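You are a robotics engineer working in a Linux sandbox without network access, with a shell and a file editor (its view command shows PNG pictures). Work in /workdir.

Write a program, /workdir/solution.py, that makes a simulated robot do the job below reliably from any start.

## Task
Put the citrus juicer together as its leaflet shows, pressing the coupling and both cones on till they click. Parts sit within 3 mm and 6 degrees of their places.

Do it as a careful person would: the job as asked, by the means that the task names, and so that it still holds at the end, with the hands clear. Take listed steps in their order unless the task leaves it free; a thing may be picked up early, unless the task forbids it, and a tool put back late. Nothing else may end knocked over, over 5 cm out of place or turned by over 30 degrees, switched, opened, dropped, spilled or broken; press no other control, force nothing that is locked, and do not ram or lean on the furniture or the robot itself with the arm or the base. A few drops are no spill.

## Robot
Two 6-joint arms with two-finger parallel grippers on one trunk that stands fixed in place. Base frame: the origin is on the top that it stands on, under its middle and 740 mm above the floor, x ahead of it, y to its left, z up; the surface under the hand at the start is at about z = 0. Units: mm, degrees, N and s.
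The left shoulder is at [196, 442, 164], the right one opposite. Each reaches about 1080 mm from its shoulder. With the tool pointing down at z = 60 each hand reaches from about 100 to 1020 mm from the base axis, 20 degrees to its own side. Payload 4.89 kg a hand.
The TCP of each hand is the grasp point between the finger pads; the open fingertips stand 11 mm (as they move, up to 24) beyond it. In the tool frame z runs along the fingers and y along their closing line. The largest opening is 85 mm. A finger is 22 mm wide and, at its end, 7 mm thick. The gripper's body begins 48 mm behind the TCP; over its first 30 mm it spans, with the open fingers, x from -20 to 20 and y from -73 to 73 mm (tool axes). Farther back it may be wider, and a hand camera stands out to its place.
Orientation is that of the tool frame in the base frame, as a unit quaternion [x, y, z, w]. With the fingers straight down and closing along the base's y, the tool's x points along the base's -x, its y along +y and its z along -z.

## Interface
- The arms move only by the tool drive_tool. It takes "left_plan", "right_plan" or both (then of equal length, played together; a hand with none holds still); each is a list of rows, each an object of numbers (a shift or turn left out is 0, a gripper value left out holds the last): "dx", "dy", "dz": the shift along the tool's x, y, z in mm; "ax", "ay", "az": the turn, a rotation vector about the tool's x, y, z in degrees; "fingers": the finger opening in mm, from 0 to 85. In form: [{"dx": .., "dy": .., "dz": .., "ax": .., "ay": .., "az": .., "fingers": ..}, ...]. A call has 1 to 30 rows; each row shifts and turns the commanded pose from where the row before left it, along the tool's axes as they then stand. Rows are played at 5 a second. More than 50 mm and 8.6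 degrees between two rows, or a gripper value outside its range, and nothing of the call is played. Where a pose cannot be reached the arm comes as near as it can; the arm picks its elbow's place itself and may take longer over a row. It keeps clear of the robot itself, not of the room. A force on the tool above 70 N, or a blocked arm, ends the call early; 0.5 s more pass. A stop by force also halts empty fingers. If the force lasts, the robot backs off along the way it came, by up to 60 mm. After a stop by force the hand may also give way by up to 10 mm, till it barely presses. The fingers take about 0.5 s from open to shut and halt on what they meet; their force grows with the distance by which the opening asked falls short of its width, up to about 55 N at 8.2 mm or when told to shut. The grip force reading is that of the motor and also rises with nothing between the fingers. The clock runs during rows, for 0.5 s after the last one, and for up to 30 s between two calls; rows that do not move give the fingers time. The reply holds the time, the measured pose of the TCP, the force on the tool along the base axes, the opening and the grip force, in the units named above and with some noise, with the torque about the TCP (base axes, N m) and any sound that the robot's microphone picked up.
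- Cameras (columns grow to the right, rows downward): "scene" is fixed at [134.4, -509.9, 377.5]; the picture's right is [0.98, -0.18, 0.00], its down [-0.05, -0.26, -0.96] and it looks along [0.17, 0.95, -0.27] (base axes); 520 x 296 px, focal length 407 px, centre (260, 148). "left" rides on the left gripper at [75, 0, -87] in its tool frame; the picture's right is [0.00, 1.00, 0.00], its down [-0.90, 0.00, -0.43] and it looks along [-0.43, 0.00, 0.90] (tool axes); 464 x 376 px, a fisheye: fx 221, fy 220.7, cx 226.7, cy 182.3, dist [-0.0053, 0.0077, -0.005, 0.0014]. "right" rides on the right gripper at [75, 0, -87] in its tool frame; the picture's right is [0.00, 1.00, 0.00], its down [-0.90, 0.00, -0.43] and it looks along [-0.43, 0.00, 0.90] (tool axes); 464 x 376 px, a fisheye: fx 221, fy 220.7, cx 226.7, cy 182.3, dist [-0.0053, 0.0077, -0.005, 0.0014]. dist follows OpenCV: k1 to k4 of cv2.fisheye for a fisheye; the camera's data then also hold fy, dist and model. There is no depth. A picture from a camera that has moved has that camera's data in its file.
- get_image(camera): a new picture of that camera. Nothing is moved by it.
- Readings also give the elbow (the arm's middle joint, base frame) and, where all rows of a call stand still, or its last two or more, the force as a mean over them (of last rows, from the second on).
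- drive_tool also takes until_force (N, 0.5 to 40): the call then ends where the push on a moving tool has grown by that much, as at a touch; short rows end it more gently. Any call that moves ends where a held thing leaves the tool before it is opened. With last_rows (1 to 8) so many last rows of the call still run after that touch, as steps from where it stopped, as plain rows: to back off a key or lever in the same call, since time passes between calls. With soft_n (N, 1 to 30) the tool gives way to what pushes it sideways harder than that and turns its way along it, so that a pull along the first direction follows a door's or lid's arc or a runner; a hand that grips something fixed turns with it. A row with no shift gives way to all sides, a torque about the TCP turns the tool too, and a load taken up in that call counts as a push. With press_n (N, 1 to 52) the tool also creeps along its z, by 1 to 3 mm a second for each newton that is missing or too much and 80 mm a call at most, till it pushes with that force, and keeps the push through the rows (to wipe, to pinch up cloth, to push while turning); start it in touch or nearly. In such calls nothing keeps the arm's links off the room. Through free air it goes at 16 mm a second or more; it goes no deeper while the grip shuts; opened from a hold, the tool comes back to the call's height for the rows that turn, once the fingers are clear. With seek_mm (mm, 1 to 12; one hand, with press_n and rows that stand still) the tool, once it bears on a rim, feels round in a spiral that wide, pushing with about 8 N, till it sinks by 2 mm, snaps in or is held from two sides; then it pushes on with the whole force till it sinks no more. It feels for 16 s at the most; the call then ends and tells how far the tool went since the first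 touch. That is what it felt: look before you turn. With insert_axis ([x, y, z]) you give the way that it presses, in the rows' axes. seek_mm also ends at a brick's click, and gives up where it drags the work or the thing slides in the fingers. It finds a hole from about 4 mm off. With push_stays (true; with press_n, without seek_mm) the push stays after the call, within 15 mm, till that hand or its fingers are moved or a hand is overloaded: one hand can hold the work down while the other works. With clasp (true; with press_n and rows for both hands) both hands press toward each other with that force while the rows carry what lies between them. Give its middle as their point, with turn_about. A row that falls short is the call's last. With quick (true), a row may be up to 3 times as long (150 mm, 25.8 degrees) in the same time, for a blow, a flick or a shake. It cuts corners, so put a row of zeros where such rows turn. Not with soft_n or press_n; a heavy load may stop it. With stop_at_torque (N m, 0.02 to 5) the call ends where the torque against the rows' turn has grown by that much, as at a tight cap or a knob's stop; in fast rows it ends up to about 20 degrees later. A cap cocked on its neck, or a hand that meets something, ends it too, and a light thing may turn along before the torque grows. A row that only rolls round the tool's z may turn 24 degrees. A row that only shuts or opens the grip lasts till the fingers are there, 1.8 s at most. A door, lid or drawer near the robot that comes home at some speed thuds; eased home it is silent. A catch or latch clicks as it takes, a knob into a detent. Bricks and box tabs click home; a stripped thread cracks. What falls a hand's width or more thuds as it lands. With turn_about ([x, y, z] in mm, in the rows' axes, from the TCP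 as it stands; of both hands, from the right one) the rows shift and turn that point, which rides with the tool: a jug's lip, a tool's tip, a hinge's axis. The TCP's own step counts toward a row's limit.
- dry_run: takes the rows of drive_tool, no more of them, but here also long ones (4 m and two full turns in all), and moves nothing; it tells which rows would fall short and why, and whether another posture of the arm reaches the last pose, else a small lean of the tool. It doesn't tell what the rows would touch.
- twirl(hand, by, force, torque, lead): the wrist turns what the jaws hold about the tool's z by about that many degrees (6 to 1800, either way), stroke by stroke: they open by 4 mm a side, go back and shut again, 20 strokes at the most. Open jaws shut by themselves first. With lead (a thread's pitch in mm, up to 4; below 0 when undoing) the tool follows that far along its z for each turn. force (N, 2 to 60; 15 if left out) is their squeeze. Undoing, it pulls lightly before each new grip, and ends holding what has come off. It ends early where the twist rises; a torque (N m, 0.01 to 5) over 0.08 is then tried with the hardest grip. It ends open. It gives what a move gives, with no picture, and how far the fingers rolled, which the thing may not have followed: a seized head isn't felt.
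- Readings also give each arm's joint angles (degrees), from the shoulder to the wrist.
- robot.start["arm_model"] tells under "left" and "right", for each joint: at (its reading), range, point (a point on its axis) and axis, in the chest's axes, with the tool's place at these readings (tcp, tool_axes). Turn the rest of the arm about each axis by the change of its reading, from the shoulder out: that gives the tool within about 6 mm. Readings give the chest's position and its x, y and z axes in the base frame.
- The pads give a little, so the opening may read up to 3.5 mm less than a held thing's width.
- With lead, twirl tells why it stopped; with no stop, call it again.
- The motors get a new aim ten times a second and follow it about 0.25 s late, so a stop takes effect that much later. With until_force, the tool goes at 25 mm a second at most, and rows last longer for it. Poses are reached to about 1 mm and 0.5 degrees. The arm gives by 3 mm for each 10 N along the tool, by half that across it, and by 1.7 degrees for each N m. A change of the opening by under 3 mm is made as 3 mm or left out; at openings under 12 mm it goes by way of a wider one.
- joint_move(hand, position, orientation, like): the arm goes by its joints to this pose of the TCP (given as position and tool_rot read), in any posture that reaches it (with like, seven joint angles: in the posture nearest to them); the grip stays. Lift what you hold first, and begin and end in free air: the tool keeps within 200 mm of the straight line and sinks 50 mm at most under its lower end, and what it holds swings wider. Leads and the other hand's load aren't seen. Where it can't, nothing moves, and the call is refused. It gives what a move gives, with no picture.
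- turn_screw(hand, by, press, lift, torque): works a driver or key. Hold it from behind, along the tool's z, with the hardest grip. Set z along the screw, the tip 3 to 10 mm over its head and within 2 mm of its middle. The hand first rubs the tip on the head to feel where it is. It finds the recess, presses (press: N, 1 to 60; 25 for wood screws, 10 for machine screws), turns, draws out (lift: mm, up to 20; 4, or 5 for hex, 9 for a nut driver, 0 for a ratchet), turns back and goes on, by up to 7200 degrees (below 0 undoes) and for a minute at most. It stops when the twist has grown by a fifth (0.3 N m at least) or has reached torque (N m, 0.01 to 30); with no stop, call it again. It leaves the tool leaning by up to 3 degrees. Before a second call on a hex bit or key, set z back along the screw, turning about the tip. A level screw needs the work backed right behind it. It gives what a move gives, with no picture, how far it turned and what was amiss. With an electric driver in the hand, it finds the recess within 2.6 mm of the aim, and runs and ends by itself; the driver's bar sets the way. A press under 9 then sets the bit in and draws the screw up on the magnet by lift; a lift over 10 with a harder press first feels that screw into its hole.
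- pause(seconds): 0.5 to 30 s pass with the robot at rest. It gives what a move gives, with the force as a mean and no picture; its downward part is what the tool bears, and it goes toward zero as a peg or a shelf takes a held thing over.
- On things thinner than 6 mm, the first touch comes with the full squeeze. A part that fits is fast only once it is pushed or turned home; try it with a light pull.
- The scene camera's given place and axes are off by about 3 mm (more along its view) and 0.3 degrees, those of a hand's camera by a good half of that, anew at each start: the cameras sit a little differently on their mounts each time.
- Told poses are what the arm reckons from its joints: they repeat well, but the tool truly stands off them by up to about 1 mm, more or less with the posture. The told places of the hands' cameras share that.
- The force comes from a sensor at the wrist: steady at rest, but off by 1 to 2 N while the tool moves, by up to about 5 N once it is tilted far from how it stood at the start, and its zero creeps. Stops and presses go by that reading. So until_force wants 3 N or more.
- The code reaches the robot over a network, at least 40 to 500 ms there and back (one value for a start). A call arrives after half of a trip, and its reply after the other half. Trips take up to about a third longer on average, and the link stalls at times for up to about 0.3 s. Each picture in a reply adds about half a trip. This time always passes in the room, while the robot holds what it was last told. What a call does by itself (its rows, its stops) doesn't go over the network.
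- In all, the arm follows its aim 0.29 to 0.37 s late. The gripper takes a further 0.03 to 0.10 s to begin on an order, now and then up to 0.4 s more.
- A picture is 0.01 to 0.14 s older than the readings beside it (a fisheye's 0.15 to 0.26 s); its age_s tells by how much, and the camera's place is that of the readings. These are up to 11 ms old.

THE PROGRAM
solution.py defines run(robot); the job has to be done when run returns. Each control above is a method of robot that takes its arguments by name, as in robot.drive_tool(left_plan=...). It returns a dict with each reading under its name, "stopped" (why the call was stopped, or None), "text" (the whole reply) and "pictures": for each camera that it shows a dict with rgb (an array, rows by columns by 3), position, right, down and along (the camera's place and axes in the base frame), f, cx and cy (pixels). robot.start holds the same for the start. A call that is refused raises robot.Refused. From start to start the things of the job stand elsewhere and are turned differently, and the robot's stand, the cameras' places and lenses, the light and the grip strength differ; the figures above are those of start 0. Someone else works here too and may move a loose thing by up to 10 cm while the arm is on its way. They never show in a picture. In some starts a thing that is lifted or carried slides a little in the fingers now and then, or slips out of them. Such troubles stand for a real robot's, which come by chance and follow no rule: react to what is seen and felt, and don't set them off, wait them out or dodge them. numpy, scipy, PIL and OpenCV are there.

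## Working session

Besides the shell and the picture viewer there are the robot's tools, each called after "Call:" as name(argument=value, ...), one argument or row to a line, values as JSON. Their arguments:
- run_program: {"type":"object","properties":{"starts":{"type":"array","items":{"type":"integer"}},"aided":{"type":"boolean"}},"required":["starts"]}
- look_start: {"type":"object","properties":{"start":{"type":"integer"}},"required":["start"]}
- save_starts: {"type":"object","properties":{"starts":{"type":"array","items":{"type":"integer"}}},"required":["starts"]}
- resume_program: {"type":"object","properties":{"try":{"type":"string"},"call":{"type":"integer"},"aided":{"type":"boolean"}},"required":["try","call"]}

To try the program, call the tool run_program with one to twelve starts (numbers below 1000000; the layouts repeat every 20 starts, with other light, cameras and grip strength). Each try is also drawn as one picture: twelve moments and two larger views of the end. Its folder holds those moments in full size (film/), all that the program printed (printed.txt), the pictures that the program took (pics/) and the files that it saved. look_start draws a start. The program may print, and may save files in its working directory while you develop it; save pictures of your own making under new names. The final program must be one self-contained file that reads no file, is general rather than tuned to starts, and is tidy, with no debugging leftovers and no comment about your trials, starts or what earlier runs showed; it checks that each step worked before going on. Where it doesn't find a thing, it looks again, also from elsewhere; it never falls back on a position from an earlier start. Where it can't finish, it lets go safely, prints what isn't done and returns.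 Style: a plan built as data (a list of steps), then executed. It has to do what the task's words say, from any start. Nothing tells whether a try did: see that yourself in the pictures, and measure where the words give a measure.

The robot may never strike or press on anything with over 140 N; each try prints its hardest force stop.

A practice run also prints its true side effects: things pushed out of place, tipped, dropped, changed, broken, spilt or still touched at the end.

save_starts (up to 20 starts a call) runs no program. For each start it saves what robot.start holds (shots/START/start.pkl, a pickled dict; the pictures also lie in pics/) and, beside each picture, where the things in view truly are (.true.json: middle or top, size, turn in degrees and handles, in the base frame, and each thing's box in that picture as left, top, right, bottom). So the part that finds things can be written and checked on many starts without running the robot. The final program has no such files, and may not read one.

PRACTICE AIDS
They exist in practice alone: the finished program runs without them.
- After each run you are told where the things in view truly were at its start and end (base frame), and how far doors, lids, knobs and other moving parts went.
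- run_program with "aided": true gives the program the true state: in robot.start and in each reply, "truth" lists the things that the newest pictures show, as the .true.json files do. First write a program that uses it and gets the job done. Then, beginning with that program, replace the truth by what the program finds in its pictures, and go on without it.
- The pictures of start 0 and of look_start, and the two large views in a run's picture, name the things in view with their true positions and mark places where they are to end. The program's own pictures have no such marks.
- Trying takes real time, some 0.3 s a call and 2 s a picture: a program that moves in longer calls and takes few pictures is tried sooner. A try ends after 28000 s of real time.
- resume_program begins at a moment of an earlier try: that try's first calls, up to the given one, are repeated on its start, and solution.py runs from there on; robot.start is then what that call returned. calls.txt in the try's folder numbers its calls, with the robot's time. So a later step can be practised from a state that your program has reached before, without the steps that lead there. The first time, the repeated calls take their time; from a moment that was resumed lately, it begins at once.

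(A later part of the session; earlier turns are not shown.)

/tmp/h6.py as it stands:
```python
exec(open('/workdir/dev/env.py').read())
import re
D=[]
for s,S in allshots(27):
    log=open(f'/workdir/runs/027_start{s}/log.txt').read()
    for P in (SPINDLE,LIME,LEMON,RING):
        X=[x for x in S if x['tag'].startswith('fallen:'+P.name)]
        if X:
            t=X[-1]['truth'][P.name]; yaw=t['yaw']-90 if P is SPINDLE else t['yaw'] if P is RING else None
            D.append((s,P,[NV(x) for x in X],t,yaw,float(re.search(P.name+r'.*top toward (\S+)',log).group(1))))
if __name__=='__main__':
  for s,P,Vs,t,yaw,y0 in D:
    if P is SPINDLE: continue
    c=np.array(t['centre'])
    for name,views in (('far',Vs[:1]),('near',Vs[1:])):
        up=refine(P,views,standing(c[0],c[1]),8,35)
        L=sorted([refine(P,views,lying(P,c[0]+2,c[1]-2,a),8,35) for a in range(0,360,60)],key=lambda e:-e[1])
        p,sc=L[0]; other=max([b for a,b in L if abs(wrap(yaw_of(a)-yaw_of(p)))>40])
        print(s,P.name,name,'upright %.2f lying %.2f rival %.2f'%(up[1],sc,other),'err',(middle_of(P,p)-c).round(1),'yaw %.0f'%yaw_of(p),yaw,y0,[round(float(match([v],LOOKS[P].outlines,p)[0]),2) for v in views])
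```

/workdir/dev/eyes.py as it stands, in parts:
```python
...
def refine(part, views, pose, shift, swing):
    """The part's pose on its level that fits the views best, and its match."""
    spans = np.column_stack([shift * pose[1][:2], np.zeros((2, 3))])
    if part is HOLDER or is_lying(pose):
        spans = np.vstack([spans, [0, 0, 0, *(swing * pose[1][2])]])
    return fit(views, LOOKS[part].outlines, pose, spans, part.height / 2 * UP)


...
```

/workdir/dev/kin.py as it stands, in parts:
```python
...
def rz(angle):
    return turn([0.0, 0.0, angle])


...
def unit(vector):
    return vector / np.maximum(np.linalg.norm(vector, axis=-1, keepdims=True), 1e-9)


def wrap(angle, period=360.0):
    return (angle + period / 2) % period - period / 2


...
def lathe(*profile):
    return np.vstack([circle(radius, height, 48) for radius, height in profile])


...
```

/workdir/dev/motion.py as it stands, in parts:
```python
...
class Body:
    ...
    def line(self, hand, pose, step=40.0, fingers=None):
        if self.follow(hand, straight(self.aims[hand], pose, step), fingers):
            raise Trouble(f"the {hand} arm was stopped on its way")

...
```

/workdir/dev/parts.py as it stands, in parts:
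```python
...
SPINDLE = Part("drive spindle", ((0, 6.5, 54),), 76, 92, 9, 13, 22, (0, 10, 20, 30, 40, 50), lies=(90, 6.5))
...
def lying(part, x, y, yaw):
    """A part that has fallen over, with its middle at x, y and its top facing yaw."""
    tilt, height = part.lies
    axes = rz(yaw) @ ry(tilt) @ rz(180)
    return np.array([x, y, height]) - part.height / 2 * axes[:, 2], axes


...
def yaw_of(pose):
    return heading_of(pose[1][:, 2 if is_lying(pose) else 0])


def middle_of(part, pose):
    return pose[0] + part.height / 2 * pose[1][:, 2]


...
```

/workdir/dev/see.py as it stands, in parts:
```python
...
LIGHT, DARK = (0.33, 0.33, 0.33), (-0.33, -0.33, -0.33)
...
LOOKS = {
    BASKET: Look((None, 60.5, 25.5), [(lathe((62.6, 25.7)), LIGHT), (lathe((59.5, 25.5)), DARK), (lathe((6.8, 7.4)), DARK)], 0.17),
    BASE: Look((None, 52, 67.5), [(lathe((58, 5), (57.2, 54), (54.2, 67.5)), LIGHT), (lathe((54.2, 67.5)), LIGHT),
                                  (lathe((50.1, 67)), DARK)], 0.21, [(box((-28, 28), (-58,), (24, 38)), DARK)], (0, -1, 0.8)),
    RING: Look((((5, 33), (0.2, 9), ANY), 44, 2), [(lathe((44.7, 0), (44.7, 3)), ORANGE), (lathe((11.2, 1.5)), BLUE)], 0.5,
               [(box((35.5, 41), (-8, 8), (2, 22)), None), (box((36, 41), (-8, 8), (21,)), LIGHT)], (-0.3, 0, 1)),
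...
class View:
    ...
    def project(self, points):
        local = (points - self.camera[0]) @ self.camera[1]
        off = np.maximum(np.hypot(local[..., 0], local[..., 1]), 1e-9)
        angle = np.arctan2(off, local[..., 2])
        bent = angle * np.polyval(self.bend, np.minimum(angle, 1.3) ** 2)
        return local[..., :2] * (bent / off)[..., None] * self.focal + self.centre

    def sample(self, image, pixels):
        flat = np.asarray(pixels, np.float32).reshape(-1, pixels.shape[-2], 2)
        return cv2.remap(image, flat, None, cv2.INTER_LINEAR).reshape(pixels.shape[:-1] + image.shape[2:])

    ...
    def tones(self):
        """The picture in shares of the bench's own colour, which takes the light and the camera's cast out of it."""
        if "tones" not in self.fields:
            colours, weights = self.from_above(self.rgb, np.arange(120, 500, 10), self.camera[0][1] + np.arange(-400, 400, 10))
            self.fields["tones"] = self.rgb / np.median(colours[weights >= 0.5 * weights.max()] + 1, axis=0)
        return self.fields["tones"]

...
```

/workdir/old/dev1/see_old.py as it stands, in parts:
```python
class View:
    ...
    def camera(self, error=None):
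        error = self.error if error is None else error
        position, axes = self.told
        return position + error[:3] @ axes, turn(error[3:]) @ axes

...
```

```bash
cd /workdir && cat > /tmp/h7.py <<'E'
exec(open('/tmp/h6.py').read().split("if __name__")[0])
P=SPINDLE
def variants():
    for tint in (LIGHT,None):
        for r0,r1,r2 in ((5.2,6.2,3.5),(4.8,5.8,3.1),(5.5,6.5,3.8)):
            yield f'3b {tint and "L"} {r0}',[(lathe((r0,0),(r0,16)),tint),(lathe((r1,16),(r1,40)),tint),(lathe((r2,40),(r2,54)),tint)]
            yield f'2b {tint and "L"} {r0}',[(lathe((r0,0),(r1,16),(r1,40)),tint),(lathe((r2,40),(r2,54)),tint)]
            yield f'1b {tint and "L"} {r0}',[(lathe((r0,0),(r1,16),(r1,36),(r2-.5,53)),tint)]
for name,o in variants():
    LOOKS[P]=LOOKS[P]._replace(outlines=o); row=[]; single=[]
    for s,Q,Vs,t,yaw,y0 in D:
        if Q is not P: continue
        c=np.array(t['centre'])
        a,b=[refine(P,Vs[1:],lying(P,c[0]+2,c[1]-2,yaw+10+k),8,35) for k in (0,180)]
        d=(middle_of(P,a[0])-c)@rz(yaw)
        row.append('%.2f/%.2f %s %.0f'%(a[1],b[1],d[:2].round(1),wrap(yaw_of(a[0])-yaw)))
        single+=[refine(P,[v],lying(P,c[0],c[1],yaw),5,10)[1] for v in Vs]
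    print(name,' | '.join(row),'single min %.2f mean %.2f'%(min(single),np.mean(single)))
E
python3 /tmp/h7.py
```

```text
3b L 5.2 0.33/0.27 [ 0.4 -0.3] 1 | 0.31/0.26 [-0.4  0.3] 0 | 0.37/0.26 [1.1 0.8] 0 | 0.37/0.27 [1.5 0.2] 1 single min 0.09 mean 0.30
2b L 5.2 0.35/0.27 [ 0.4 -0.1] 1 | 0.34/0.27 [-0.4  0.2] -0 | 0.41/0.27 [0.9 0.8] 1 | 0.39/0.27 [1.8 0.2] 1 single min 0.11 mean 0.32
1b L 5.2 0.38/0.30 [ 0.4 -0.2] 1 | 0.35/0.31 [-0.2  0.3] 0 | 0.44/0.36 [1.  0.5] -0 | 0.41/0.31 [-0.  0.] 1 single min 0.14 mean 0.35
3b L 4.8 0.37/0.30 [ 0.5 -0.3] 1 | 0.34/0.30 [-0.4 -0.2] 1 | 0.42/0.29 [0.9 1.1] 0 | 0.40/0.29 [1.5 0.2] 1 single min 0.11 mean 0.34
2b L 4.8 0.41/0.31 [ 0.5 -0.3] 1 | 0.38/0.31 [-0.4 -0. ] -0 | 0.47/0.30 [0.8 1. ] 1 | 0.44/0.32 [1.9 0.2] 1 single min 0.14 mean 0.37
1b L 4.8 0.45/0.35 [ 0.6 -0.3] 1 | 0.40/0.35 [-0.2 -0. ] 0 | 0.51/0.39 [0.9 0.8] 0 | 0.47/0.37 [2.3 0.3] 1 single min 0.16 mean 0.40
3b L 5.5 0.28/0.23 [ 0.2 -0.1] 1 | 0.28/0.22 [-0.6  0.4] 0 | 0.33/0.24 [1.1 0.6] 0 | 0.33/0.23 [1.5 0.2] 1 single min 0.09 mean 0.26
2b L 5.5 0.28/0.21 [ 0.4 -0.1] -0 | 0.30/0.24 [-0.4  0.5] -0 | 0.34/0.25 [1.  0.4] 1 | 0.34/0.22 [-0.7 -0.1] 1 single min 0.10 mean 0.28
1b L 5.5 0.30/0.25 [0.2 0.1] 1 | 0.30/0.28 [-0.3  0.5] -0 | 0.37/0.33 [0.8 0.2] -0 | 0.35/0.26 [-0.  0.] 1 single min 0.14 mean 0.30
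3b None 5.2 0.25/0.24 [ 0.7 -0.4] 1 | 0.25/0.21 [-0.   0.3] 1 | 0.28/0.23 [1.2 0.8] 1 | 0.31/0.24 [0.7 0.1] 1 single min 0.24 mean 0.31
2b None 5.2 0.29/0.29 [0.6 5.2] 4 | 0.27/0.23 [-0.2  0.3] 1 | 0.29/0.27 [-1.5  0.6] 1 | 0.33/0.26 [0.5 0.1] 1 single min 0.25 mean 0.34
1b None 5.2 0.32/0.34 [ 0.9 -4.4] -1 | 0.29/0.29 [ 0.3 -3.8] 1 | 0.34/0.34 [-3.8  0.4] 1 | 0.35/0.33 [0.6 0.1] 1 single min 0.28 mean 0.39
3b None 4.8 0.28/0.24 [ 0.8 -0.4] 1 | 0.28/0.22 [-0.  0.] 0 | 0.33/0.23 [1.5 1.1] 0 | 0.35/0.26 [0.8 0.2] 0 single min 0.27 mean 0.32
2b None 4.8 0.29/0.29 [ 0.4 -0.2] 1 | 0.32/0.26 [-0.2 -0. ] 0 | 0.38/0.28 [1.3 1.1] 1 | 0.39/0.29 [0.7 0.3] 1 single min 0.28 mean 0.36
1b None 4.8 0.33/0.35 [ 0.7 -4.3] 1 | 0.35/0.31 [0.2 0. ] 1 | 0.40/0.31 [1.  0.7] -0 | 0.43/0.36 [0.7 0.3] 0 single min 0.30 mean 0.41
3b None 5.5 0.24/0.23 [1.  5.4] 4 | 0.22/0.19 [0.1 0.4] 1 | 0.22/0.23 [ 1.5 -5.5] -1 | 0.26/0.22 [0.7 0.1] 1 single min 0.22 mean 0.30
2b None 5.5 0.29/0.28 [-3.8 -4.1] -7 | 0.25/0.22 [-0.2 -4. ] 2 | 0.25/0.27 [1.1 0.2] 1 | 0.27/0.24 [ 0.6 -0.1] 2 single min 0.26 mean 0.33
1b None 5.5 0.33/0.33 [-3.7 -3.9] -5 | 0.31/0.26 [ 0.4 -4. ] 1 | 0.30/0.34 [ 0.7 -5.6] -1 | 0.31/0.31 [ 4.4 -4.8] 2 single min 0.25 mean 0.38
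```

```bash
cd /workdir && cat > /tmp/h8.py <<'E'
exec(open('/tmp/h6.py').read().split("if __name__")[0])
P=SPINDLE
LOOKS[P]=LOOKS[P]._replace(outlines=[(lathe((4.8,0),(5.8,16),(5.8,40)),LIGHT),(lathe((3.1,40),(3.1,54)),LIGHT)])
A=[];G=[];T=[]
for s,Q,Vs,t,yaw,y0 in D:
    if Q is not P: continue
    c=np.array(t['centre']); p,_=refine(P,Vs[1:],lying(P,c[0],c[1],yaw),4,10)
    for v in Vs[1:]:
        ax=p[1][:,2]; side=unit(np.cross(ax,v.camera[0]-middle_of(P,p)))
        u,w=np.meshgrid(np.arange(-12,66,.125),np.arange(-18,18,.125))
        im=v.sample(v.tones(),v.project(p[0]+u[...,None]*ax+w[...,None]*side)).mean(-1)
        im=im/np.median(im); A.append(im); g=np.hypot(*np.gradient(cv2.GaussianBlur(im,(0,0),3))); G.append(g/np.percentile(g,95))
a=np.mean(A,0); g=np.mean(G,0)
n=lambda x:cv2.cvtColor((255*(x-x.min())/(x.max()-x.min())).astype(np.uint8),cv2.COLOR_GRAY2BGR)
out=np.hstack([n(a),n(g)])
for off in (0,624):
  for z in range(0,60,10): cv2.line(out,(off+(z+12)*8,0),(off+(z+12)*8,12),(0,0,255))
  for r in (-5,0,5): cv2.line(out,(off,(r+18)*8),(off+12,(r+18)*8),(0,0,255))
cv2.imwrite('/tmp/h4.png',out)
for z0,z1 in ((2,14),(18,37),(43,52)):
    pr=a[:,(z0+12)*8:(z1+12)*8].mean(1); d=np.gradient(pr); print(z0,z1,d.argmax()/8-18,d.argmin()/8-18)
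pr=a[128:160].mean(0); d=np.gradient(pr); print(d.argmax()/8-12,d.argmin()/8-12)
E
python3 /tmp/h8.py
```

```text
2 14 -5.0 5.0
18 37 -5.5 5.25
43 52 -2.875 2.75
0.125 53.625
```

View /tmp/h4.png

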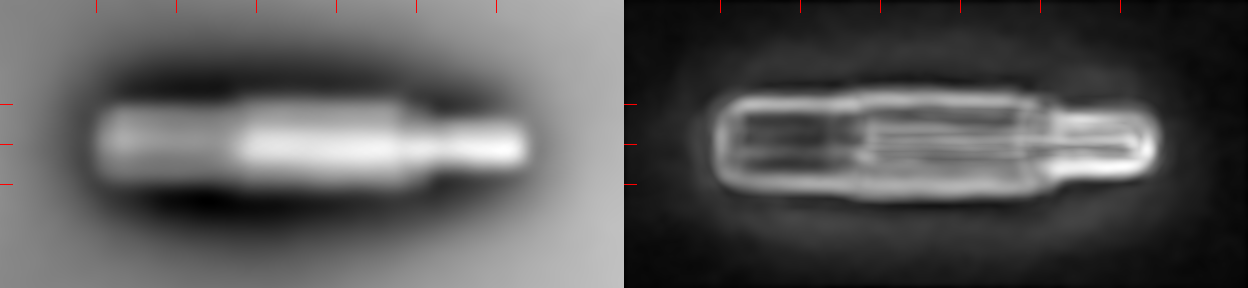

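```bash
cd /workdir && cat mk.sh && wc -l dev/*.py && cat dev/kin.py dev/motion.py
```

```text
#!/bin/bash
cd /workdir; CORE="dev/kin.py dev/motion.py dev/parts.py dev/plan.py dev/see.py dev/eyes.py dev/job.py"
if [ "$1" = final ]; then cat $CORE > solution.py; else cat $CORE dev/truth.py dev/aid.py ${1:-dev/exp.py} > solution.py; fi
python3 -c "import ast;ast.parse(open('solution.py').read())"; wc -l solution.py
    87 dev/aid.py
    16 dev/brief.py
     2 dev/ed.py
    60 dev/env.py
     1 dev/exp.py
    39 dev/exp_dry.py
     4 dev/exp_look.py
    11 dev/exp_survey.py
    40 dev/exp_topple.py
   234 dev/eyes.py
    56 dev/geo.py
    11 dev/inhand.py
   340 dev/job.py
   180 dev/kin.py
    33 dev/lg.py
    47 dev/lib0.py
    17 dev/looks.py
    76 dev/mech.py
   264 dev/motion.py
   153 dev/parts.py
     6 dev/pick.py
   129 dev/plan.py
    17 dev/reach.py
   252 dev/see.py
    67 dev/see_old.py
    17 dev/sheet.py
     6 dev/show.py
    10 dev/truth.py
    39 dev/tune.py
    13 dev/und.py
    25 dev/why.py
  2252 total
import copy
import math
from dataclasses import dataclass
from typing import NamedTuple

import cv2
import numpy as np
from scipy import ndimage
from scipy.sparse.csgraph import shortest_path
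from scipy.spatial.transform import Rotation

UP = np.array([0.0, 0.0, 1.0])
DOWN = np.diag([-1.0, 1.0, -1.0])
HANDS = ("left", "right")


def turn(vector):
    return Rotation.from_rotvec(vector, degrees=True).as_matrix()


def turn_of(matrix):
    return Rotation.from_matrix(matrix).as_rotvec(degrees=True)


def rz(angle):
    return turn([0.0, 0.0, angle])


def ry(angle):
    return turn([0.0, angle, 0.0])


def unit(vector):
    return vector / np.maximum(np.linalg.norm(vector, axis=-1, keepdims=True), 1e-9)


def wrap(angle, period=360.0):
    return (angle + period / 2) % period - period / 2


def apply(axes, vector):
    return (axes @ np.asarray(vector, float)[..., None])[..., 0]


def compose(outer, inner):
    return outer[0] + apply(outer[1], inner[0]), outer[1] @ inner[1]


def inverse(pose):
    return -pose[1].T @ pose[0], pose[1].T


def stacked(poses):
    return np.array([pose[0] for pose in poses]), np.array([pose[1] for pose in poses])


def pick_out(poses, index):
    return poses[0][index], poses[1][index]


def raised(pose, height, back=0.0):
    return pose[0] + height * UP - back * pose[1][..., 2], pose[1]


def heading_of(vector):
    return math.degrees(math.atan2(vector[1], vector[0]))


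def circle(radius, height, count=72):
    angle = np.linspace(0, 2 * np.pi, count, endpoint=False)
    return np.stack([radius * np.cos(angle), radius * np.sin(angle), np.full(count, float(height))], axis=-1)


def box(*sides):
    return np.stack(np.meshgrid(*sides, indexing="ij"), axis=-1).reshape(-1, len(sides)).astype(float)


def lathe(*profile):
    return np.vstack([circle(radius, height, 48) for radius, height in profile])


def tip_reach(gap):
    return float(np.interp(gap, [0, 20, 40, 60, 85], [24.0, 24.0, 22.7, 18.9, 11.0]))


def hand_balls(gap):
    tip, half = tip_reach(gap), gap / 2
    balls = [(0, 0, -135, 42), (0, 0, -105, 40), (82, 0, -98, 26), (52, 0, -112, 16)]
    for s in (-1, 1):
        balls += [(0, s * 18, -74, 27), (0, s * (46 + 0.12 * gap), -68, 19), (0, s * (33 + 0.25 * gap), tip - 68, 17),
                  (0, s * (half + 14), tip - 48, 16), (0, s * (half + 5), tip - 28, 12),
                  (6, s * (half + 3.5), tip - 7, 6), (-6, s * (half + 3.5), tip - 7, 6)]
    return np.array(balls, float)


class Arm:
    LATERAL, SHOULDER_OUT, ELBOW_OUT, UPPER, FORE, WRIST, TOOL = 134.0, 138.0, 7.0, 425.0, 392.0, 100.0, 242.0

    def __init__(self, hand, start):
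        model = start["arm_model"][hand]
        self.side = 1.0 if hand == "left" else -1.0
        self.root = np.array(start["chest position"]) + model["point"][0]
        self.limits = np.delete(np.array(model["range"]), 2, axis=0)

    def frames(self, joints):
        q = np.radians(np.atleast_2d(joints))[:, :, None]
        heading = -self.side * q[:, 0]
        ahead = np.hstack([np.cos(heading), np.sin(heading), 0 * heading])
        inward = self.side * np.cross(ahead, UP)
        elbow = self.root + self.UPPER * (np.sin(q[:, 1]) * ahead + np.cos(q[:, 1]) * UP)
        fore = q[:, 1] + q[:, 2]
        wrist = elbow + self.FORE * (np.sin(fore) * ahead + np.cos(fore) * UP)
        pitch = fore - q[:, 3]
        out = np.cos(pitch) * ahead - np.sin(pitch) * UP
        z = -(np.cos(pitch) * UP + np.sin(pitch) * ahead) * np.sin(q[:, 4]) + inward * np.cos(q[:, 4])
        x = -out * np.cos(q[:, 5]) + self.side * np.cross(z, out) * np.sin(q[:, 5])
        centre = wrist + self.LATERAL * inward + self.WRIST * out
        return inward, elbow, wrist, out, centre, np.stack([x, np.cross(z, x), z], axis=-1)

    def pose(self, joints):
        *_, centre, axes = self.frames(joints)
        return centre + self.TOOL * axes[..., 2], axes

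    def joints(self, position, axes):
        axes = np.reshape(axes, (-1, 3, 3))
        z = axes[..., 2]
        centre = np.reshape(position, (-1, 3)) - self.TOOL * z - self.root
        with np.errstate(invalid="ignore"):
            heading = np.arctan2(centre[:, 1], centre[:, 0]) + self.side * np.arcsin(self.LATERAL / np.hypot(*centre[:, :2].T))
            ahead = np.stack([np.cos(heading), np.sin(heading), 0 * heading], axis=-1)
            inward = self.side * np.cross(ahead, UP)
            out = unit(self.side * np.cross(inward, z))
            wrist = centre - self.WRIST * out
            far, high = (wrist * ahead).sum(-1), wrist[:, 2]
            bend = np.arccos((far ** 2 + high ** 2 - self.UPPER ** 2 - self.FORE ** 2) / (2 * self.UPPER * self.FORE))
            lift = np.arctan2(far, high) - np.arctan2(self.FORE * np.sin(bend), self.UPPER + self.FORE * np.cos(bend))
            pitch = np.arctan2(-out[:, 2], (out * ahead).sum(-1))
            x = axes[..., 0]
            roll = np.arctan2(self.side * (x * np.cross(z, out)).sum(-1), -(x * out).sum(-1))
            q = np.degrees(np.stack([-self.side * heading, lift, bend, lift + bend - pitch,
                                     np.arccos((z * inward).sum(-1)), roll], axis=-1))
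        return q

    def links(self, joints):
        inward, elbow, wrist, out, centre, axes = self.frames(joints)
        root = self.root + 0 * inward
        z = axes[..., 2]
        return [(root - 140 * UP, root + 20 * UP, 62, 4),
                (root + 60 * inward, root + 158 * inward, 60, 3),
                (root + 138 * inward + 0.15 * (elbow - root), root + 138 * inward + 0.9 * (elbow - root), 52, 7),
                (elbow + 20 * inward, elbow + 147 * inward, 58, 4),
                (elbow + 7 * inward + 0.15 * (wrist - elbow), wrist + 7 * inward, 41, 9),
                (wrist - 13 * inward, wrist + 127 * inward, 42, 5),
                (centre - 110 * out, centre + 10 * out, 42, 4),
                (centre - 20 * z, centre + 80 * z, 42, 4)]

    def balls(self, joints, gap, load=()):
        groups = []
        for a, b, radius, count in self.links(joints):
            points = a[:, None] + np.linspace(0, 1, count)[:, None] * (b - a)[:, None]
            groups.append((points, np.full(count, float(radius))))
        position, axes = self.pose(joints)
        for local in (hand_balls(gap), np.reshape(load, (-1, 4))):
            groups.append((position[:, None] + local[:, :3] @ axes.transpose(0, 2, 1), local[:, 3]))
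        return groups


def between(first, second):
    (p, r), (q, s) = first, second
    square = (p ** 2).sum(-1)[:, :, None] + (q ** 2).sum(-1)[:, None, :] - 2 * p @ q.transpose(0, 2, 1)
    return (np.sqrt(np.maximum(square, 0)) - r[:, None] - s).min(axis=(1, 2))


def slimmed(groups):
    """The arm's balls with its load made smaller: the robot keeps a wide berth of itself, but not of what it holds."""
    return [*groups[:-1], (groups[-1][0], groups[-1][1] - 28)]


def joined(groups):
    return np.concatenate([g[0] for g in groups], axis=1), np.concatenate([g[1] for g in groups])


class Trouble(Exception):
    pass


MAST = np.vstack([np.linspace([12, 0, 110, 22], [-160, 0, 780, 22], 24),
                  [[-145, 0, 900, 85], [0, 0, 40, 45], [50, 0, 100, 32], [-40, 0, 100, 32]]])
HEADROOM = 100.0


class Room:
    def __init__(self):
        self.posts = {}
        self.wall = 560.0
        self.leaflet = None
        self.right_end = None

    def from_fixtures(self, points, radii):
        x, y, z = np.moveaxis(points, -1, 0)
        gaps = [self.wall - 10 - y]
        if self.leaflet is None:
            gaps.append(np.maximum(450 - x, z - 280))
        else:
            front, middle = self.leaflet
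            slope = (front - x) * 0.885 + z * 0.466
            gaps.append(np.maximum.reduce([slope, z - 268, np.abs(y - middle) - 213]) - 12)
            gaps.append(np.maximum.reduce([slope, z - 268, y - self.right_end + 40]) - 12)
            gaps.append(np.maximum(z - 25, y - self.right_end))
            gaps.append(np.maximum(z - 115, y - self.right_end + 60))
            gaps.append(front + 190 - x)
        return (np.minimum.reduce(gaps) - radii).min(axis=1)

    def things_at(self, point):
        return [thing for thing, posts in self.posts.items() if any(math.dist(post[:2], point[:2]) < post[2] + 4 for post in posts)]

    def from_things(self, points, radii, skip=()):
        x, y, z = np.moveaxis(points, -1, 0)
        gaps = np.full(x.shape, np.inf)
        for px, py, radius, height in [post for thing, posts in self.posts.items() if thing not in skip for post in posts]:
            side, top = np.hypot(x - px, y - py) - radius, z - height
            gaps = np.minimum(gaps, np.where((side > 0) & (top > 0), np.hypot(side, top), np.maximum(side, top)) - 4)
        return (gaps - radii).min(axis=1)


def rows_through(poses):
    rows = []
    for (p, axes), (q, next_axes) in zip(poses, poses[1:]):
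        values = [*(axes.T @ (q - p)), *turn_of(axes.T @ next_axes)]
        rows.append(dict(zip(("dx", "dy", "dz", "ax", "ay", "az"), map(float, values))))
    return rows


def blend(start, end, share):
    return start[0] + share * (end[0] - start[0]), turn(share * turn_of(end[1] @ start[1].T)) @ start[1]


def apart(first, second):
    return np.linalg.norm(first[0] - second[0]), np.linalg.norm(turn_of(first[1] @ second[1].T))


def straight(start, end, step):
    distance, angle = apart(start, end)
    count = max(1, math.ceil(distance / step), math.ceil(angle / 7.8))
    return [blend(start, end, (i + 1) / count) for i in range(count)]


class Body:
    def __init__(self, robot):
        self.robot = robot
        self.state = robot.start
        self.arms = {hand: Arm(hand, robot.start) for hand in HANDS}
        self.room = Room()
        self.loads = {hand: () for hand in HANDS}
        self.aims = {hand: self.pose(hand) for hand in HANDS}
        self.cutoffs = {hand: -np.inf for hand in HANDS}
        self.dead_ends = {hand: [] for hand in HANDS}
        self.clicks = 0
        self.random = np.random.default_rng(0)

    def other(self, hand):
        return HANDS[1 - HANDS.index(hand)]

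    def pose(self, hand):
        return np.array(self.state[hand + "_position"]), Rotation.from_quat(self.state[hand + "_tool_rot"]).as_matrix()

    def joints(self, hand):
        return np.delete(self.state[hand + "_joint angles"], 2)

    def gap(self, hand):
        return self.state[hand + "_finger_gap"]

    def shape(self, hand):
        return self.arms[hand].balls(self.joints(hand), self.gap(hand), self.loads[hand])

    def margins(self, hand, joints, gap, load=(), skip=(), partner=True):
        """For each posture, its least clearance from things and from the robot itself, and its height over the bench."""
        arm = self.arms[hand]
        joints = np.atleast_2d(joints)
        result = np.full((2, len(joints)), -999.0)
        with np.errstate(invalid="ignore"):
            valid = ((joints > arm.limits[:, 0] + 4) & (joints < arm.limits[:, 1] - 3)).all(axis=1)
            valid &= (joints[:, 2] > 14) & (np.abs(joints[:, 4] - 90) < 62)
        if not valid.any():
            return result
        groups = arm.balls(joints[valid], gap, load)
        moving, wrist, tool = joined(groups[1:]), joined(groups[5:]), joined(groups[8:])
        beside = self.shape(self.other(hand))
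        result[0, valid] = np.minimum.reduce([
            between(joined(groups[:3]), joined(slimmed(groups[5:]))) - 34,
            between(joined(groups[4:6]), (tool[0][:, 2:], tool[1][2:])) - 25,
            between(moving, (MAST[None, :, :3], MAST[:, 3])) - 12,
            between(joined(slimmed(groups[1:])), joined(beside if partner else beside[:1])) - 40,
            self.room.from_fixtures(*joined(groups[2:])),
            self.room.from_things(*moving, skip)])
        result[1, valid] = (wrist[0][..., 2] - wrist[1])[:, wrist[1] > 8].min(axis=1)
        return result

    def slack(self, *posture, **options):
        return self.margins(*posture, **options).min(axis=0)

    def force(self, hand):
        return np.array(self.state[hand + "_force"])

    def listen(self, reply):
        self.clicks += any(word in str(reply.get("heard", "")) for word in ("snap", "click"))
        return reply

    def drive(self, hand, rows, **options):
        for first in range(0, len(rows), 30):
            self.state = self.listen(self.robot.drive_tool(**{hand + "_plan": rows[first:first + 30]}, **options))
            if self.state["stopped"]:
                self.aims[hand] = self.pose(hand)
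                break
        return self.state["stopped"]

    def follow(self, hand, poses, fingers=None, **options):
        """Drives through the poses. Rows count from the commanded pose, which is kept track of here."""
        rows = rows_through([self.aims[hand], *poses])
        if fingers is not None:
            rows[0]["fingers"] = float(fingers)
        self.aims[hand] = poses[-1]
        return self.drive(hand, rows, **options)

    def line(self, hand, pose, step=40.0, fingers=None):
        if self.follow(hand, straight(self.aims[hand], pose, step), fingers):
            raise Trouble(f"the {hand} arm was stopped on its way")

    def shift(self, hand, height, step=40.0):
        self.line(hand, raised(self.aims[hand], height), step)

    def feel(self, hand, pose, step):
        """Moves toward the pose until something is touched; tells whether it was."""
        return bool(self.follow(hand, straight(self.aims[hand], pose, step), until_force=3.5))

    def settle(self, hand):
        """Lets a free hand come to rest, so that further moves count from where it truly is."""
        self.state = self.listen(self.robot.pause(seconds=0.5))
        self.aims[hand] = self.pose(hand)

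    def grip(self, hand, gap):
        self.drive(hand, [{"fingers": float(gap)}, {}, {}])

    def route(self, hand, start, goal, gap, load=()):
        arm = self.arms[hand]

        def margins(joints):
            return self.margins(hand, joints, gap, load) - [[0], [HEADROOM]]

        def free(a, b):
            along = np.linspace(0, 1, int(np.abs(b - a).max() / 2.5) + 3)
            least = np.minimum(ends[:, :1] * (a is start) * (1 - along), ends[:, 1:] * (b is goal) * along) - 1
            return (margins(a + along[:, None] * (b - a)) >= least).all()

        ends = np.minimum(margins([start, goal]), 0)
        if free(start, goal):
            return [start, goal]
        nodes = [start, goal]
        for spread in (8, 18, 35):
            share = self.random.uniform(0, 1, (60, 1)).round(1).clip(0, 1)
            share[:15], share[15:30] = 0, 1
            position, axes = arm.pose(start + share * (goal - start))
            position = position + self.random.normal(0, 3 * spread, (60, 3)) + UP * self.random.uniform(20, 220, (60, 1))
            vias = arm.joints(position, axes)
            vias[:, 5] = (start + share * (goal - start))[:, 5] + self.random.normal(0, spread, 60)
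            nodes += list(vias[margins(vias).min(axis=0) > 5][:30])
            table = np.array(nodes)
            cost = np.linalg.norm((table[:, None] - table) * [1, 1, 1, 0.6, 0.6, 0.3], axis=-1) + 10
            known = set()
            for _ in range(150):
                before = shortest_path(cost, indices=0, return_predecessors=True)[1]
                if before[1] < 0:
                    break
                chain = [1]
                while chain[0] != 0:
                    chain.insert(0, before[chain[0]])
                for i, j in zip(chain, chain[1:]):
                    if (i, j) not in known and not free(nodes[i], nodes[j]):
                        cost[i, j] = cost[j, i] = np.inf
                        break
                    known.add((i, j))
                else:
                    return [nodes[i] for i in chain]
        return None

    def sweep(self, hand, route, step=44.0, angle=7.5):
        fine = np.vstack([np.linspace(a, b, int(np.abs(b - a).max() / 0.3) + 2) for a, b in zip(route, route[1:])])
        position, axes = self.arms[hand].pose(fine)
        swing = np.degrees(Rotation.from_matrix(axes[1:] @ axes[:-1].transpose(0, 2, 1)).magnitude())
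        effort = np.maximum(np.linalg.norm(np.diff(position, axis=0), axis=1) / step, swing / angle)
        effort = np.concatenate([[0], np.cumsum(effort)])
        picks = np.searchsorted(effort, np.linspace(0, effort[-1], math.ceil(effort[-1] * 1.08) + 2)).clip(0, len(fine) - 1)
        return list(zip(position[picks], axes[picks]))

    def in_reach(self, hand, poses, gap):
        if len(poses) > 31:
            poses = [poses[i] for i in np.linspace(0, len(poses) - 1, 31).round().astype(int)]
        rows = rows_through([self.pose(hand)] + poses[1:])
        rows[0]["fingers"] = float(np.clip(gap, 0, 85))
        return "fall short" not in self.listen(self.robot.dry_run(**{hand + "_plan": rows}))["text"]

    def travel_to(self, hand, goal, fingers=None):
        gap = max(self.gap(hand), fingers or 0)
        for _ in range(3):
            route = self.route(hand, self.joints(hand), goal, gap, self.loads[hand])
            if route is None:
                break
            poses = self.sweep(hand, route)
            if not self.in_reach(hand, poses, gap):
                continue
            stopped = self.follow(hand, straight(self.aims[hand], poses[1], 46) + poses[2:], fingers)
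            if stopped or apart(self.pose(hand), poses[-1])[0] > 4:
                self.settle(hand)
            if stopped or apart(self.pose(hand), poses[-1])[0] > 15:
                raise Trouble(f"the {hand} arm was stopped on its way")
            return True
        return False

    def make_room(self, hand, joints, gap, load=()):
        idle = self.other(hand)
        worker = joined(slimmed(self.arms[hand].balls(joints, gap, load)[1:]))
        rests = np.array([[heading, lift, 55 - lift, 55, 90, 0] for heading in range(-60, 91, 15) for lift in (-12, 0)], float)
        rests = rests[(self.slack(idle, rests, 85) > 5) & (rests[:, 0] > self.cutoffs[idle])]
        shapes = joined(self.arms[idle].balls(rests, 85))
        room = np.array([between(worker, (points[None], shapes[1])).min() for points in shapes[0]])
        wanted = np.clip(room.max(initial=0) - 15, 42, 110)
        if between(worker, joined(self.shape(idle))).min() > wanted and self.joints(idle)[0] > self.cutoffs[idle]:
            return True
        order = np.argsort(-np.minimum(room, 200) + 0.1 * np.abs(rests[:, 0]))
        return any(self.travel_to(idle, rests[i]) for i in order[:4] if room[i] > 40)

    def travel(self, hand, pose, fingers=None, then=()):
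        """Takes the hand to the pose, with the other arm out of the way of that one and of those that follow."""
        gap = max(self.gap(hand), fingers or 0)
        joints = self.arms[hand].joints(*stacked([pose, *then]))
        if self.make_room(hand, joints, gap, self.loads[hand]) and self.travel_to(hand, joints[0], fingers):
            return True
        way = np.vstack([np.linspace(self.joints(hand), joints[0], 8)[1:], joints])
        return self.make_room(hand, way, gap, self.loads[hand]) and self.travel_to(hand, joints[0], fingers)

    def reach(self, hand, pose, fingers=None, then=()):
        if not self.travel(hand, pose, fingers, then):
            self.dead_ends[hand].append(self.arms[hand].joints(*pose))
            raise Trouble(f"the {hand} arm finds no way")
```

```bash
cd /workdir && cat dev/parts.py dev/plan.py
```

```text
@dataclass(frozen=True)
class Part:
    name: str
    posts: tuple            # (offset along its x, radius, height) of the cylinders that enclose it
    seat: float = 0.0       # height of its foot in the finished juicer
    entry: float = 0.0      # height of its foot where it first meets the parts below
    entered: float = 0.0    # how far short of its seat it is at the most, once it has found its way in
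    width: float = 0.0      # across the place where it is gripped
    grip_at: float = 0.0    # height of the fingers' lowest corner on it
    leans: tuple = (0,)     # how far the tool may lean on it
    bears: float = 9.0      # the push that it takes without shifting in the fingers
    click_at: tuple = ()    # finger opening and height at which it is pressed home
    lies: tuple = ()        # its tilt and the height of its middle when it has fallen over
    rights: tuple = ()      # tilts from which it rocks back onto its foot

    @property
    def radius(self):
        return max(abs(offset) + radius for offset, radius, _ in self.posts)

    @property
    def height(self):
        return max(height for *_, height in self.posts)


BASE = Part("motor base", ((0, 58, 68), (0, 4, 74)))
HOLDER = Part("spindle holder", ((-10, 29, 18), (10, 29, 18)))
COUPLING = Part("drive coupling", ((0, 11, 30),), 62, 74, 10, 22, 8, (0, 15, 30, 45), 45, (8, 30), (90, 11))
SPINDLE = Part("drive spindle", ((0, 6.5, 54),), 76, 92, 9, 13, 22, (0, 10, 20, 30, 40, 50), lies=(90, 6.5))
PITCHER = Part("juice pitcher", ((0, 58, 60), (76, 14, 56), (-62, 9, 60)), 62, 92, 20, 30, 22, (0, 8, 16, 24))
BASKET = Part("pulp basket", ((0, 63, 26),), 106, 116, 6.5, 22, 2.8, (0, 6, 12, 18))
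RING = Part("pulp control ring", ((0, 45, 3), (38, 10, 23)), 109, 114, 3.2, 6, 15, (0, 10, 20, 30, 40), 3.5, (), (166, 3), (62, 74, -74))
LIME = Part("lime cone", ((0, 22, 18), (0, 15, 34)), 116, 130, 10, 36, 3, (0, 10, 20, 30, 38, 45), 20, (12, 31), (115, 15), (30, 42))
LEMON = Part("lemon cone", ((0, 28, 26), (0, 20, 46)), 119, 135, 11, 56, 3, (0, 10, 20, 30, 38, 45), 20, (16, 42), (122, 20), (25, 38))
COVER = Part("dust cover", ((0, 58, 32), (0, 45, 48), (0, 11, 64)), 124, 132, 5, 21, 52, (0, 10, 20, 30, 40))

ORDER = (BASE, COUPLING, SPINDLE, PITCHER, BASKET, RING, LIME, LEMON, COVER)
# The part whose turn a part takes on in the juicer, and the turn after which it sits the same.
KEYS = {SPINDLE: (COUPLING, 60), PITCHER: (BASE, 360), RING: (PITCHER, 360)}
FINGER_HALF = 11.0
HOLDER_FLOOR = 4.0


def standing(x, y, yaw=0.0, height=0.0):
    return np.array([x, y, height], float), rz(yaw)


def lying(part, x, y, yaw):
    """A part that has fallen over, with its middle at x, y and its top facing yaw."""
    tilt, height = part.lies
    axes = rz(yaw) @ ry(tilt) @ rz(180)
    return np.array([x, y, height]) - part.height / 2 * axes[:, 2], axes


def tilted(part, x, y, yaw, tilt):
    """A part on the edge of its foot, from where it comes to stand at x, y."""
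    edge = np.array([math.copysign(part.posts[0][1], tilt), 0, 0])
    return compose(standing(x, y, yaw), (edge - ry(tilt) @ edge, ry(tilt) @ rz(180)))


def end_for_end(part):
    return part.height * UP, np.diag([1.0, -1.0, -1.0])


def is_lying(pose):
    return abs(pose[1][2, 2]) < 0.985


def yaw_of(pose):
    return heading_of(pose[1][:, 2 if is_lying(pose) else 0])


def middle_of(part, pose):
    return pose[0] + part.height / 2 * pose[1][:, 2]


def posts_of(part, pose):
    if is_lying(pose):
        top = pose[0][2] + part.radius * math.hypot(*pose[1][2, :2])
        return [(*(pose[0] + share * part.height * pose[1][:, 2])[:2], part.radius + 3, top) for share in (0.2, 0.5, 0.8)]
    foot = middle_of(part, pose)[2] - part.height / 2
    return [(*(pose[0] + offset * pose[1][:, 0])[:2], radius, foot + height) for offset, radius, height in part.posts]


def balls_of(part):
    balls = []
    for offset, radius, height in part.posts:
        size = min(radius, max(height / 2, 14))
        for level in np.linspace(min(size, height / 2), max(height - size, height / 2), 1 + (height > 2.2 * size)):
            balls += [(*point, 1.15 * size) for point in circle(radius - size, level, 10 if radius > size else 1) + [offset, 0, 0]]
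    return np.array(balls)


def tool_on(point, azimuth, lean, gap):
    """The tool pose whose finger ends straddle the upright through point and come down to its height."""
    axes = rz(azimuth) @ ry(lean) @ DOWN
    inset = FINGER_HALF * max(0.0, 1 - abs(lean) / 45)
    on_pad = [-np.sign(lean) * (FINGER_HALF - inset), 0, tip_reach(gap)]
    return point + UP * inset * math.sin(math.radians(abs(lean))) - axes @ on_pad, axes


class Grasps(NamedTuple):
    tools: tuple            # tool poses in the part's frame
    prices: np.ndarray
    width: float
    seats: bool             # whether the part can be fitted in this grasp, or only be moved

    @property
    def opening(self):
        return self.width + 14

    def only(self, index):
        return self._replace(tools=pick_out(self.tools, index), prices=self.prices[index])


def upright_grasps(point, azimuths, leans, width, seats):
    choices = [(azimuth, lean) for lean in sorted({*leans, *np.negative(leans)}) for azimuth in azimuths]
    return Grasps(stacked([tool_on(np.array(point, float), azimuth, lean, width) for azimuth, lean in choices]),
                  np.array([12 * abs(lean) / max(leans) + (lean < 0) for _, lean in choices]), width, seats)


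def side_grasps(part, height, tilts, seats):
    """Grasps round a lying part; tilted toward its top, they let the hand stand it up."""
    tools, width = [], 2 * part.radius
    for tilt in tilts:
        depth = min((part.radius - 1 - FINGER_HALF * abs(math.sin(math.radians(tilt)))) / math.cos(math.radians(tilt)), 8)
        for flip in (0, 180):
            axes = ry(90 - tilt) @ DOWN @ rz(flip)
            tools.append((height * UP - axes[:, 2] * (tip_reach(width) - depth), axes))
    return Grasps(stacked(tools), np.abs(np.repeat(tilts, 2) - tilts[0]) / 3, width, seats)


def grasps_of(part, pose):
    if is_lying(pose) and part is RING:
        sides = [upright_grasps((0, y, part.height - 6), (0, 180), (45, 55, 65), 35, False) for y in (-27, 27)]
        return [side._replace(tools=compose(end_for_end(part), side.tools)) for side in sides]
    if is_lying(pose) and part.rights:
        return [side_grasps(part, 7, (10, 20, 0, 30, -10), False)]
    if is_lying(pose):
        ends = upright_grasps((0, 0, 2), (90, 270), (0, 10, 20, 30, 40, 48), part.height, False)
        height = 16 if part is COUPLING else 26
        return [side_grasps(part, height, (45, 38, 52, 31, 59), True), side_grasps(part, height, (0, 15, -15, 30, -30, 45, -45), False),
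                ends._replace(tools=compose(inverse(lying(part, 0, 0, 0)), ends.tools), prices=ends.prices + 5)]
    if part is RING:
        return [upright_grasps((38, 0, 15), (90, 270), part.leans, part.width, True),
                upright_grasps((38, 0, 7), (90, 270), part.leans, part.width, False),
                upright_grasps((38, 0, 7), (0, 180), part.leans, 20, False)]
    azimuths = range(15, 360, 30) if part is SPINDLE else range(0, 360, 15)
    around = upright_grasps((0, 0, part.grip_at), azimuths, part.leans, part.width, True)
    if pose[1][2, 2] < 0:
        return [around._replace(tools=compose(end_for_end(part), around.tools), seats=False)]
    return [around]


APPROACH = ((0, 0), (45, 0), (45, 45), (110, 0))
AMPLE = 15.0
SHOULDER_SWEEP = 220.0


class Carry(NamedTuple):
    hand: str
    grasp: Grasps
    goal: tuple
    to_seat: bool


class Planner(Body):
    def __init__(self, robot):
        super().__init__(robot)
        self.where = {}
        self.fitted = [BASE]

    def note(self, part, pose):
        self.where[part] = pose
        self.room.posts[part] = posts_of(part, pose)
        for hand, arm in self.arms.items() if part is BASE else ():
            near = min(math.dist(arm.root[:2], post[:2]) - post[2] for post in posts_of(PITCHER, pose)) < SHOULDER_SWEEP
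            self.cutoffs[hand] = -arm.side * heading_of(pose[0] - arm.root) - 90 if near else -np.inf

    def ahead(self, part):
        """A planner for the time when it is the part's turn; what has yet to be fitted counts in both its places."""
        later = copy.copy(self)
        later.room, later.where = copy.copy(self.room), dict(self.where)
        later.room.posts, later.fitted = dict(self.room.posts), list(ORDER[:ORDER.index(part)])
        for earlier in later.fitted[len(self.fitted):]:
            later.note(earlier, raised(self.where[BASE], earlier.seat))
            later.room.posts[earlier] += self.room.posts[earlier]
        return later

    def open_to(self, hand, joints, at_juicer=False):
        """Which postures are on this side of a juicer that stands in the shoulder's way, and unlike those that weren't reached."""
        allowed = joints[:, 0] > (self.cutoffs[hand] if at_juicer or SPINDLE in self.fitted else -np.inf)
        for dead_end in self.dead_ends[hand]:
            allowed &= np.abs(joints - dead_end).max(axis=1) > 15
        return allowed

    def room_for(self, hand, tools, gap, skip):
        """The least clearance on the way down to each of the tool poses; the fingers have to close level."""
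        slack = np.where((np.abs(tools[1][:, 2, 1]) < 0.05) & (tools[1][:, 2, 2] < -0.45), AMPLE, -1.0)
        for rise, back in APPROACH:
            alive = np.flatnonzero(slack >= 0)
            joints = self.arms[hand].joints(*raised(pick_out(tools, alive), rise, back))
            slack[alive] = np.minimum(slack[alive], self.slack(hand, joints, gap, skip=skip, partner=False))
            slack[alive[~self.open_to(hand, joints, BASE in skip)]] = -1
        return np.where(slack >= 0, slack, -np.inf)

    def detour(self, hand, tools):
        """A small price for turning the wrist far from how it stands."""
        return 1.5 * np.sqrt(np.abs(3 - (tools[1] * self.pose(hand)[1]).sum(axis=(-1, -2))))

    def worth(self, hand, part, pose, grasps):
        """How good each grasp is for taking the part from the pose or for leaving it there."""
        skip = {part, HOLDER} if part is SPINDLE and not is_lying(pose) else {part}
        if pose[0][2] > COUPLING.seat - 10:
            skip |= set(self.fitted) - {RING}
        return self.room_for(hand, compose(pose, grasps.tools), grasps.opening, skip) - grasps.prices

    def seats(self, part):
        """The poses that the part may take in the juicer, those that turn it least first."""
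        key, period = KEYS.get(part, (part, 15))
        yaws = yaw_of(self.where[key]) + np.arange(0, 360, period)
        yaws = sorted(yaws, key=lambda yaw: abs(wrap(yaw - yaw_of(self.where[part]) - 180 * is_lying(self.where[part]))))
        return [standing(*self.where[BASE][0][:2], yaw, part.seat) for yaw in yaws]

    def spots(self, part, near):
        """Free places on the bench, the roomy and near ones first."""
        spots = box(range(200, 540, 30), range(-330, 900, 30), [10])
        clear = np.minimum.reduce([self.room.from_things(spots[:, None], 0, {part}), self.room.from_fixtures(spots[:, None], 0),
                                   *(np.linalg.norm((spots - arm.root)[:, :2], axis=1) - 170 for arm in self.arms.values())])
        clear -= max(part.radius, part.height / 2)
        order = np.argsort(np.linalg.norm((spots - near)[:, :2], axis=1) - 5 * np.minimum(clear, 60))
        return spots[order[clear[order] > 12], :2]

    def resting_poses(self, part, spot):
        return [lying(part, *spot, yaw) if part in (COUPLING, SPINDLE) else standing(*spot, yaw) for yaw in range(0, 360, 30)]

    def best_seats(self, hand, part, grasps):
        """For each grasp, the worth of its best seat, and that seat."""
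        seats = self.seats(part)
        worth, best = np.full(len(grasps.prices), -np.inf), np.zeros(len(grasps.prices), int)
        for index, seat in enumerate(seats):
            price = 3 * index / len(seats)
            wanting = np.flatnonzero(worth < AMPLE - price)
            value = self.worth(hand, part, seat, grasps.only(wanting)) + grasps.prices[wanting] - price
            better = value > worth[wanting]
            worth[wanting[better]], best[wanting[better]] = value[better], index
        return worth, [seats[index] for index in best]

    def picks(self, part):
        """The hands and grasps that can take the part from where it is, with their worth."""
        pose = self.where[part]
        picks = [(hand, grasps, self.worth(hand, part, pose, grasps) - self.detour(hand, compose(pose, grasps.tools)))
                 for hand in HANDS for grasps in grasps_of(part, pose)]
        return [(hand, grasps.only(worth > -np.inf), worth[worth > -np.inf]) for hand, grasps, worth in picks if worth.max() > -np.inf]

    def choose(self, part):
        """The next carry: to the part's seat, or else to a place from which a hand can take it there."""
        picks, options = self.picks(part), []
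        for hand, grasps, worth in picks:
            if grasps.seats and part is ORDER[len(self.fitted)]:
                at_seat, seats = self.best_seats(hand, part, grasps)
                options += [(value, Carry(hand, grasps.only(i), seats[i], True))
                            for i, value in enumerate(worth + at_seat) if value > -np.inf]
        options = options or self.ahead(part).stagings(part, picks)
        if not options:
            raise Trouble(f"no hand reaches the {part.name}")
        return max(options, key=lambda option: option[0])[1]

    def stagings(self, part, picks):
        final = grasps_of(part, self.resting_poses(part, (0, 0))[0])[0]
        finals = {hand: final.only(np.isfinite(self.best_seats(hand, part, final)[0])) for hand in HANDS}
        options = []
        for rank, spot in enumerate(self.spots(part, self.where[part][0])[:120:2]):
            for rest in self.resting_poses(part, spot):
                onward = max(self.worth(hand, part, rest, finals[hand]).max(initial=-np.inf) for hand in HANDS)
                for hand, grasps, worth in picks if onward > -np.inf else ():
                    values = worth + self.worth(hand, part, rest, grasps) + onward - rank
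                    options += [(value, Carry(hand, grasps.only(i), rest, False)) for i, value in enumerate(values) if value > -np.inf]
            if options and rank >= 3:
                break
        return options
```

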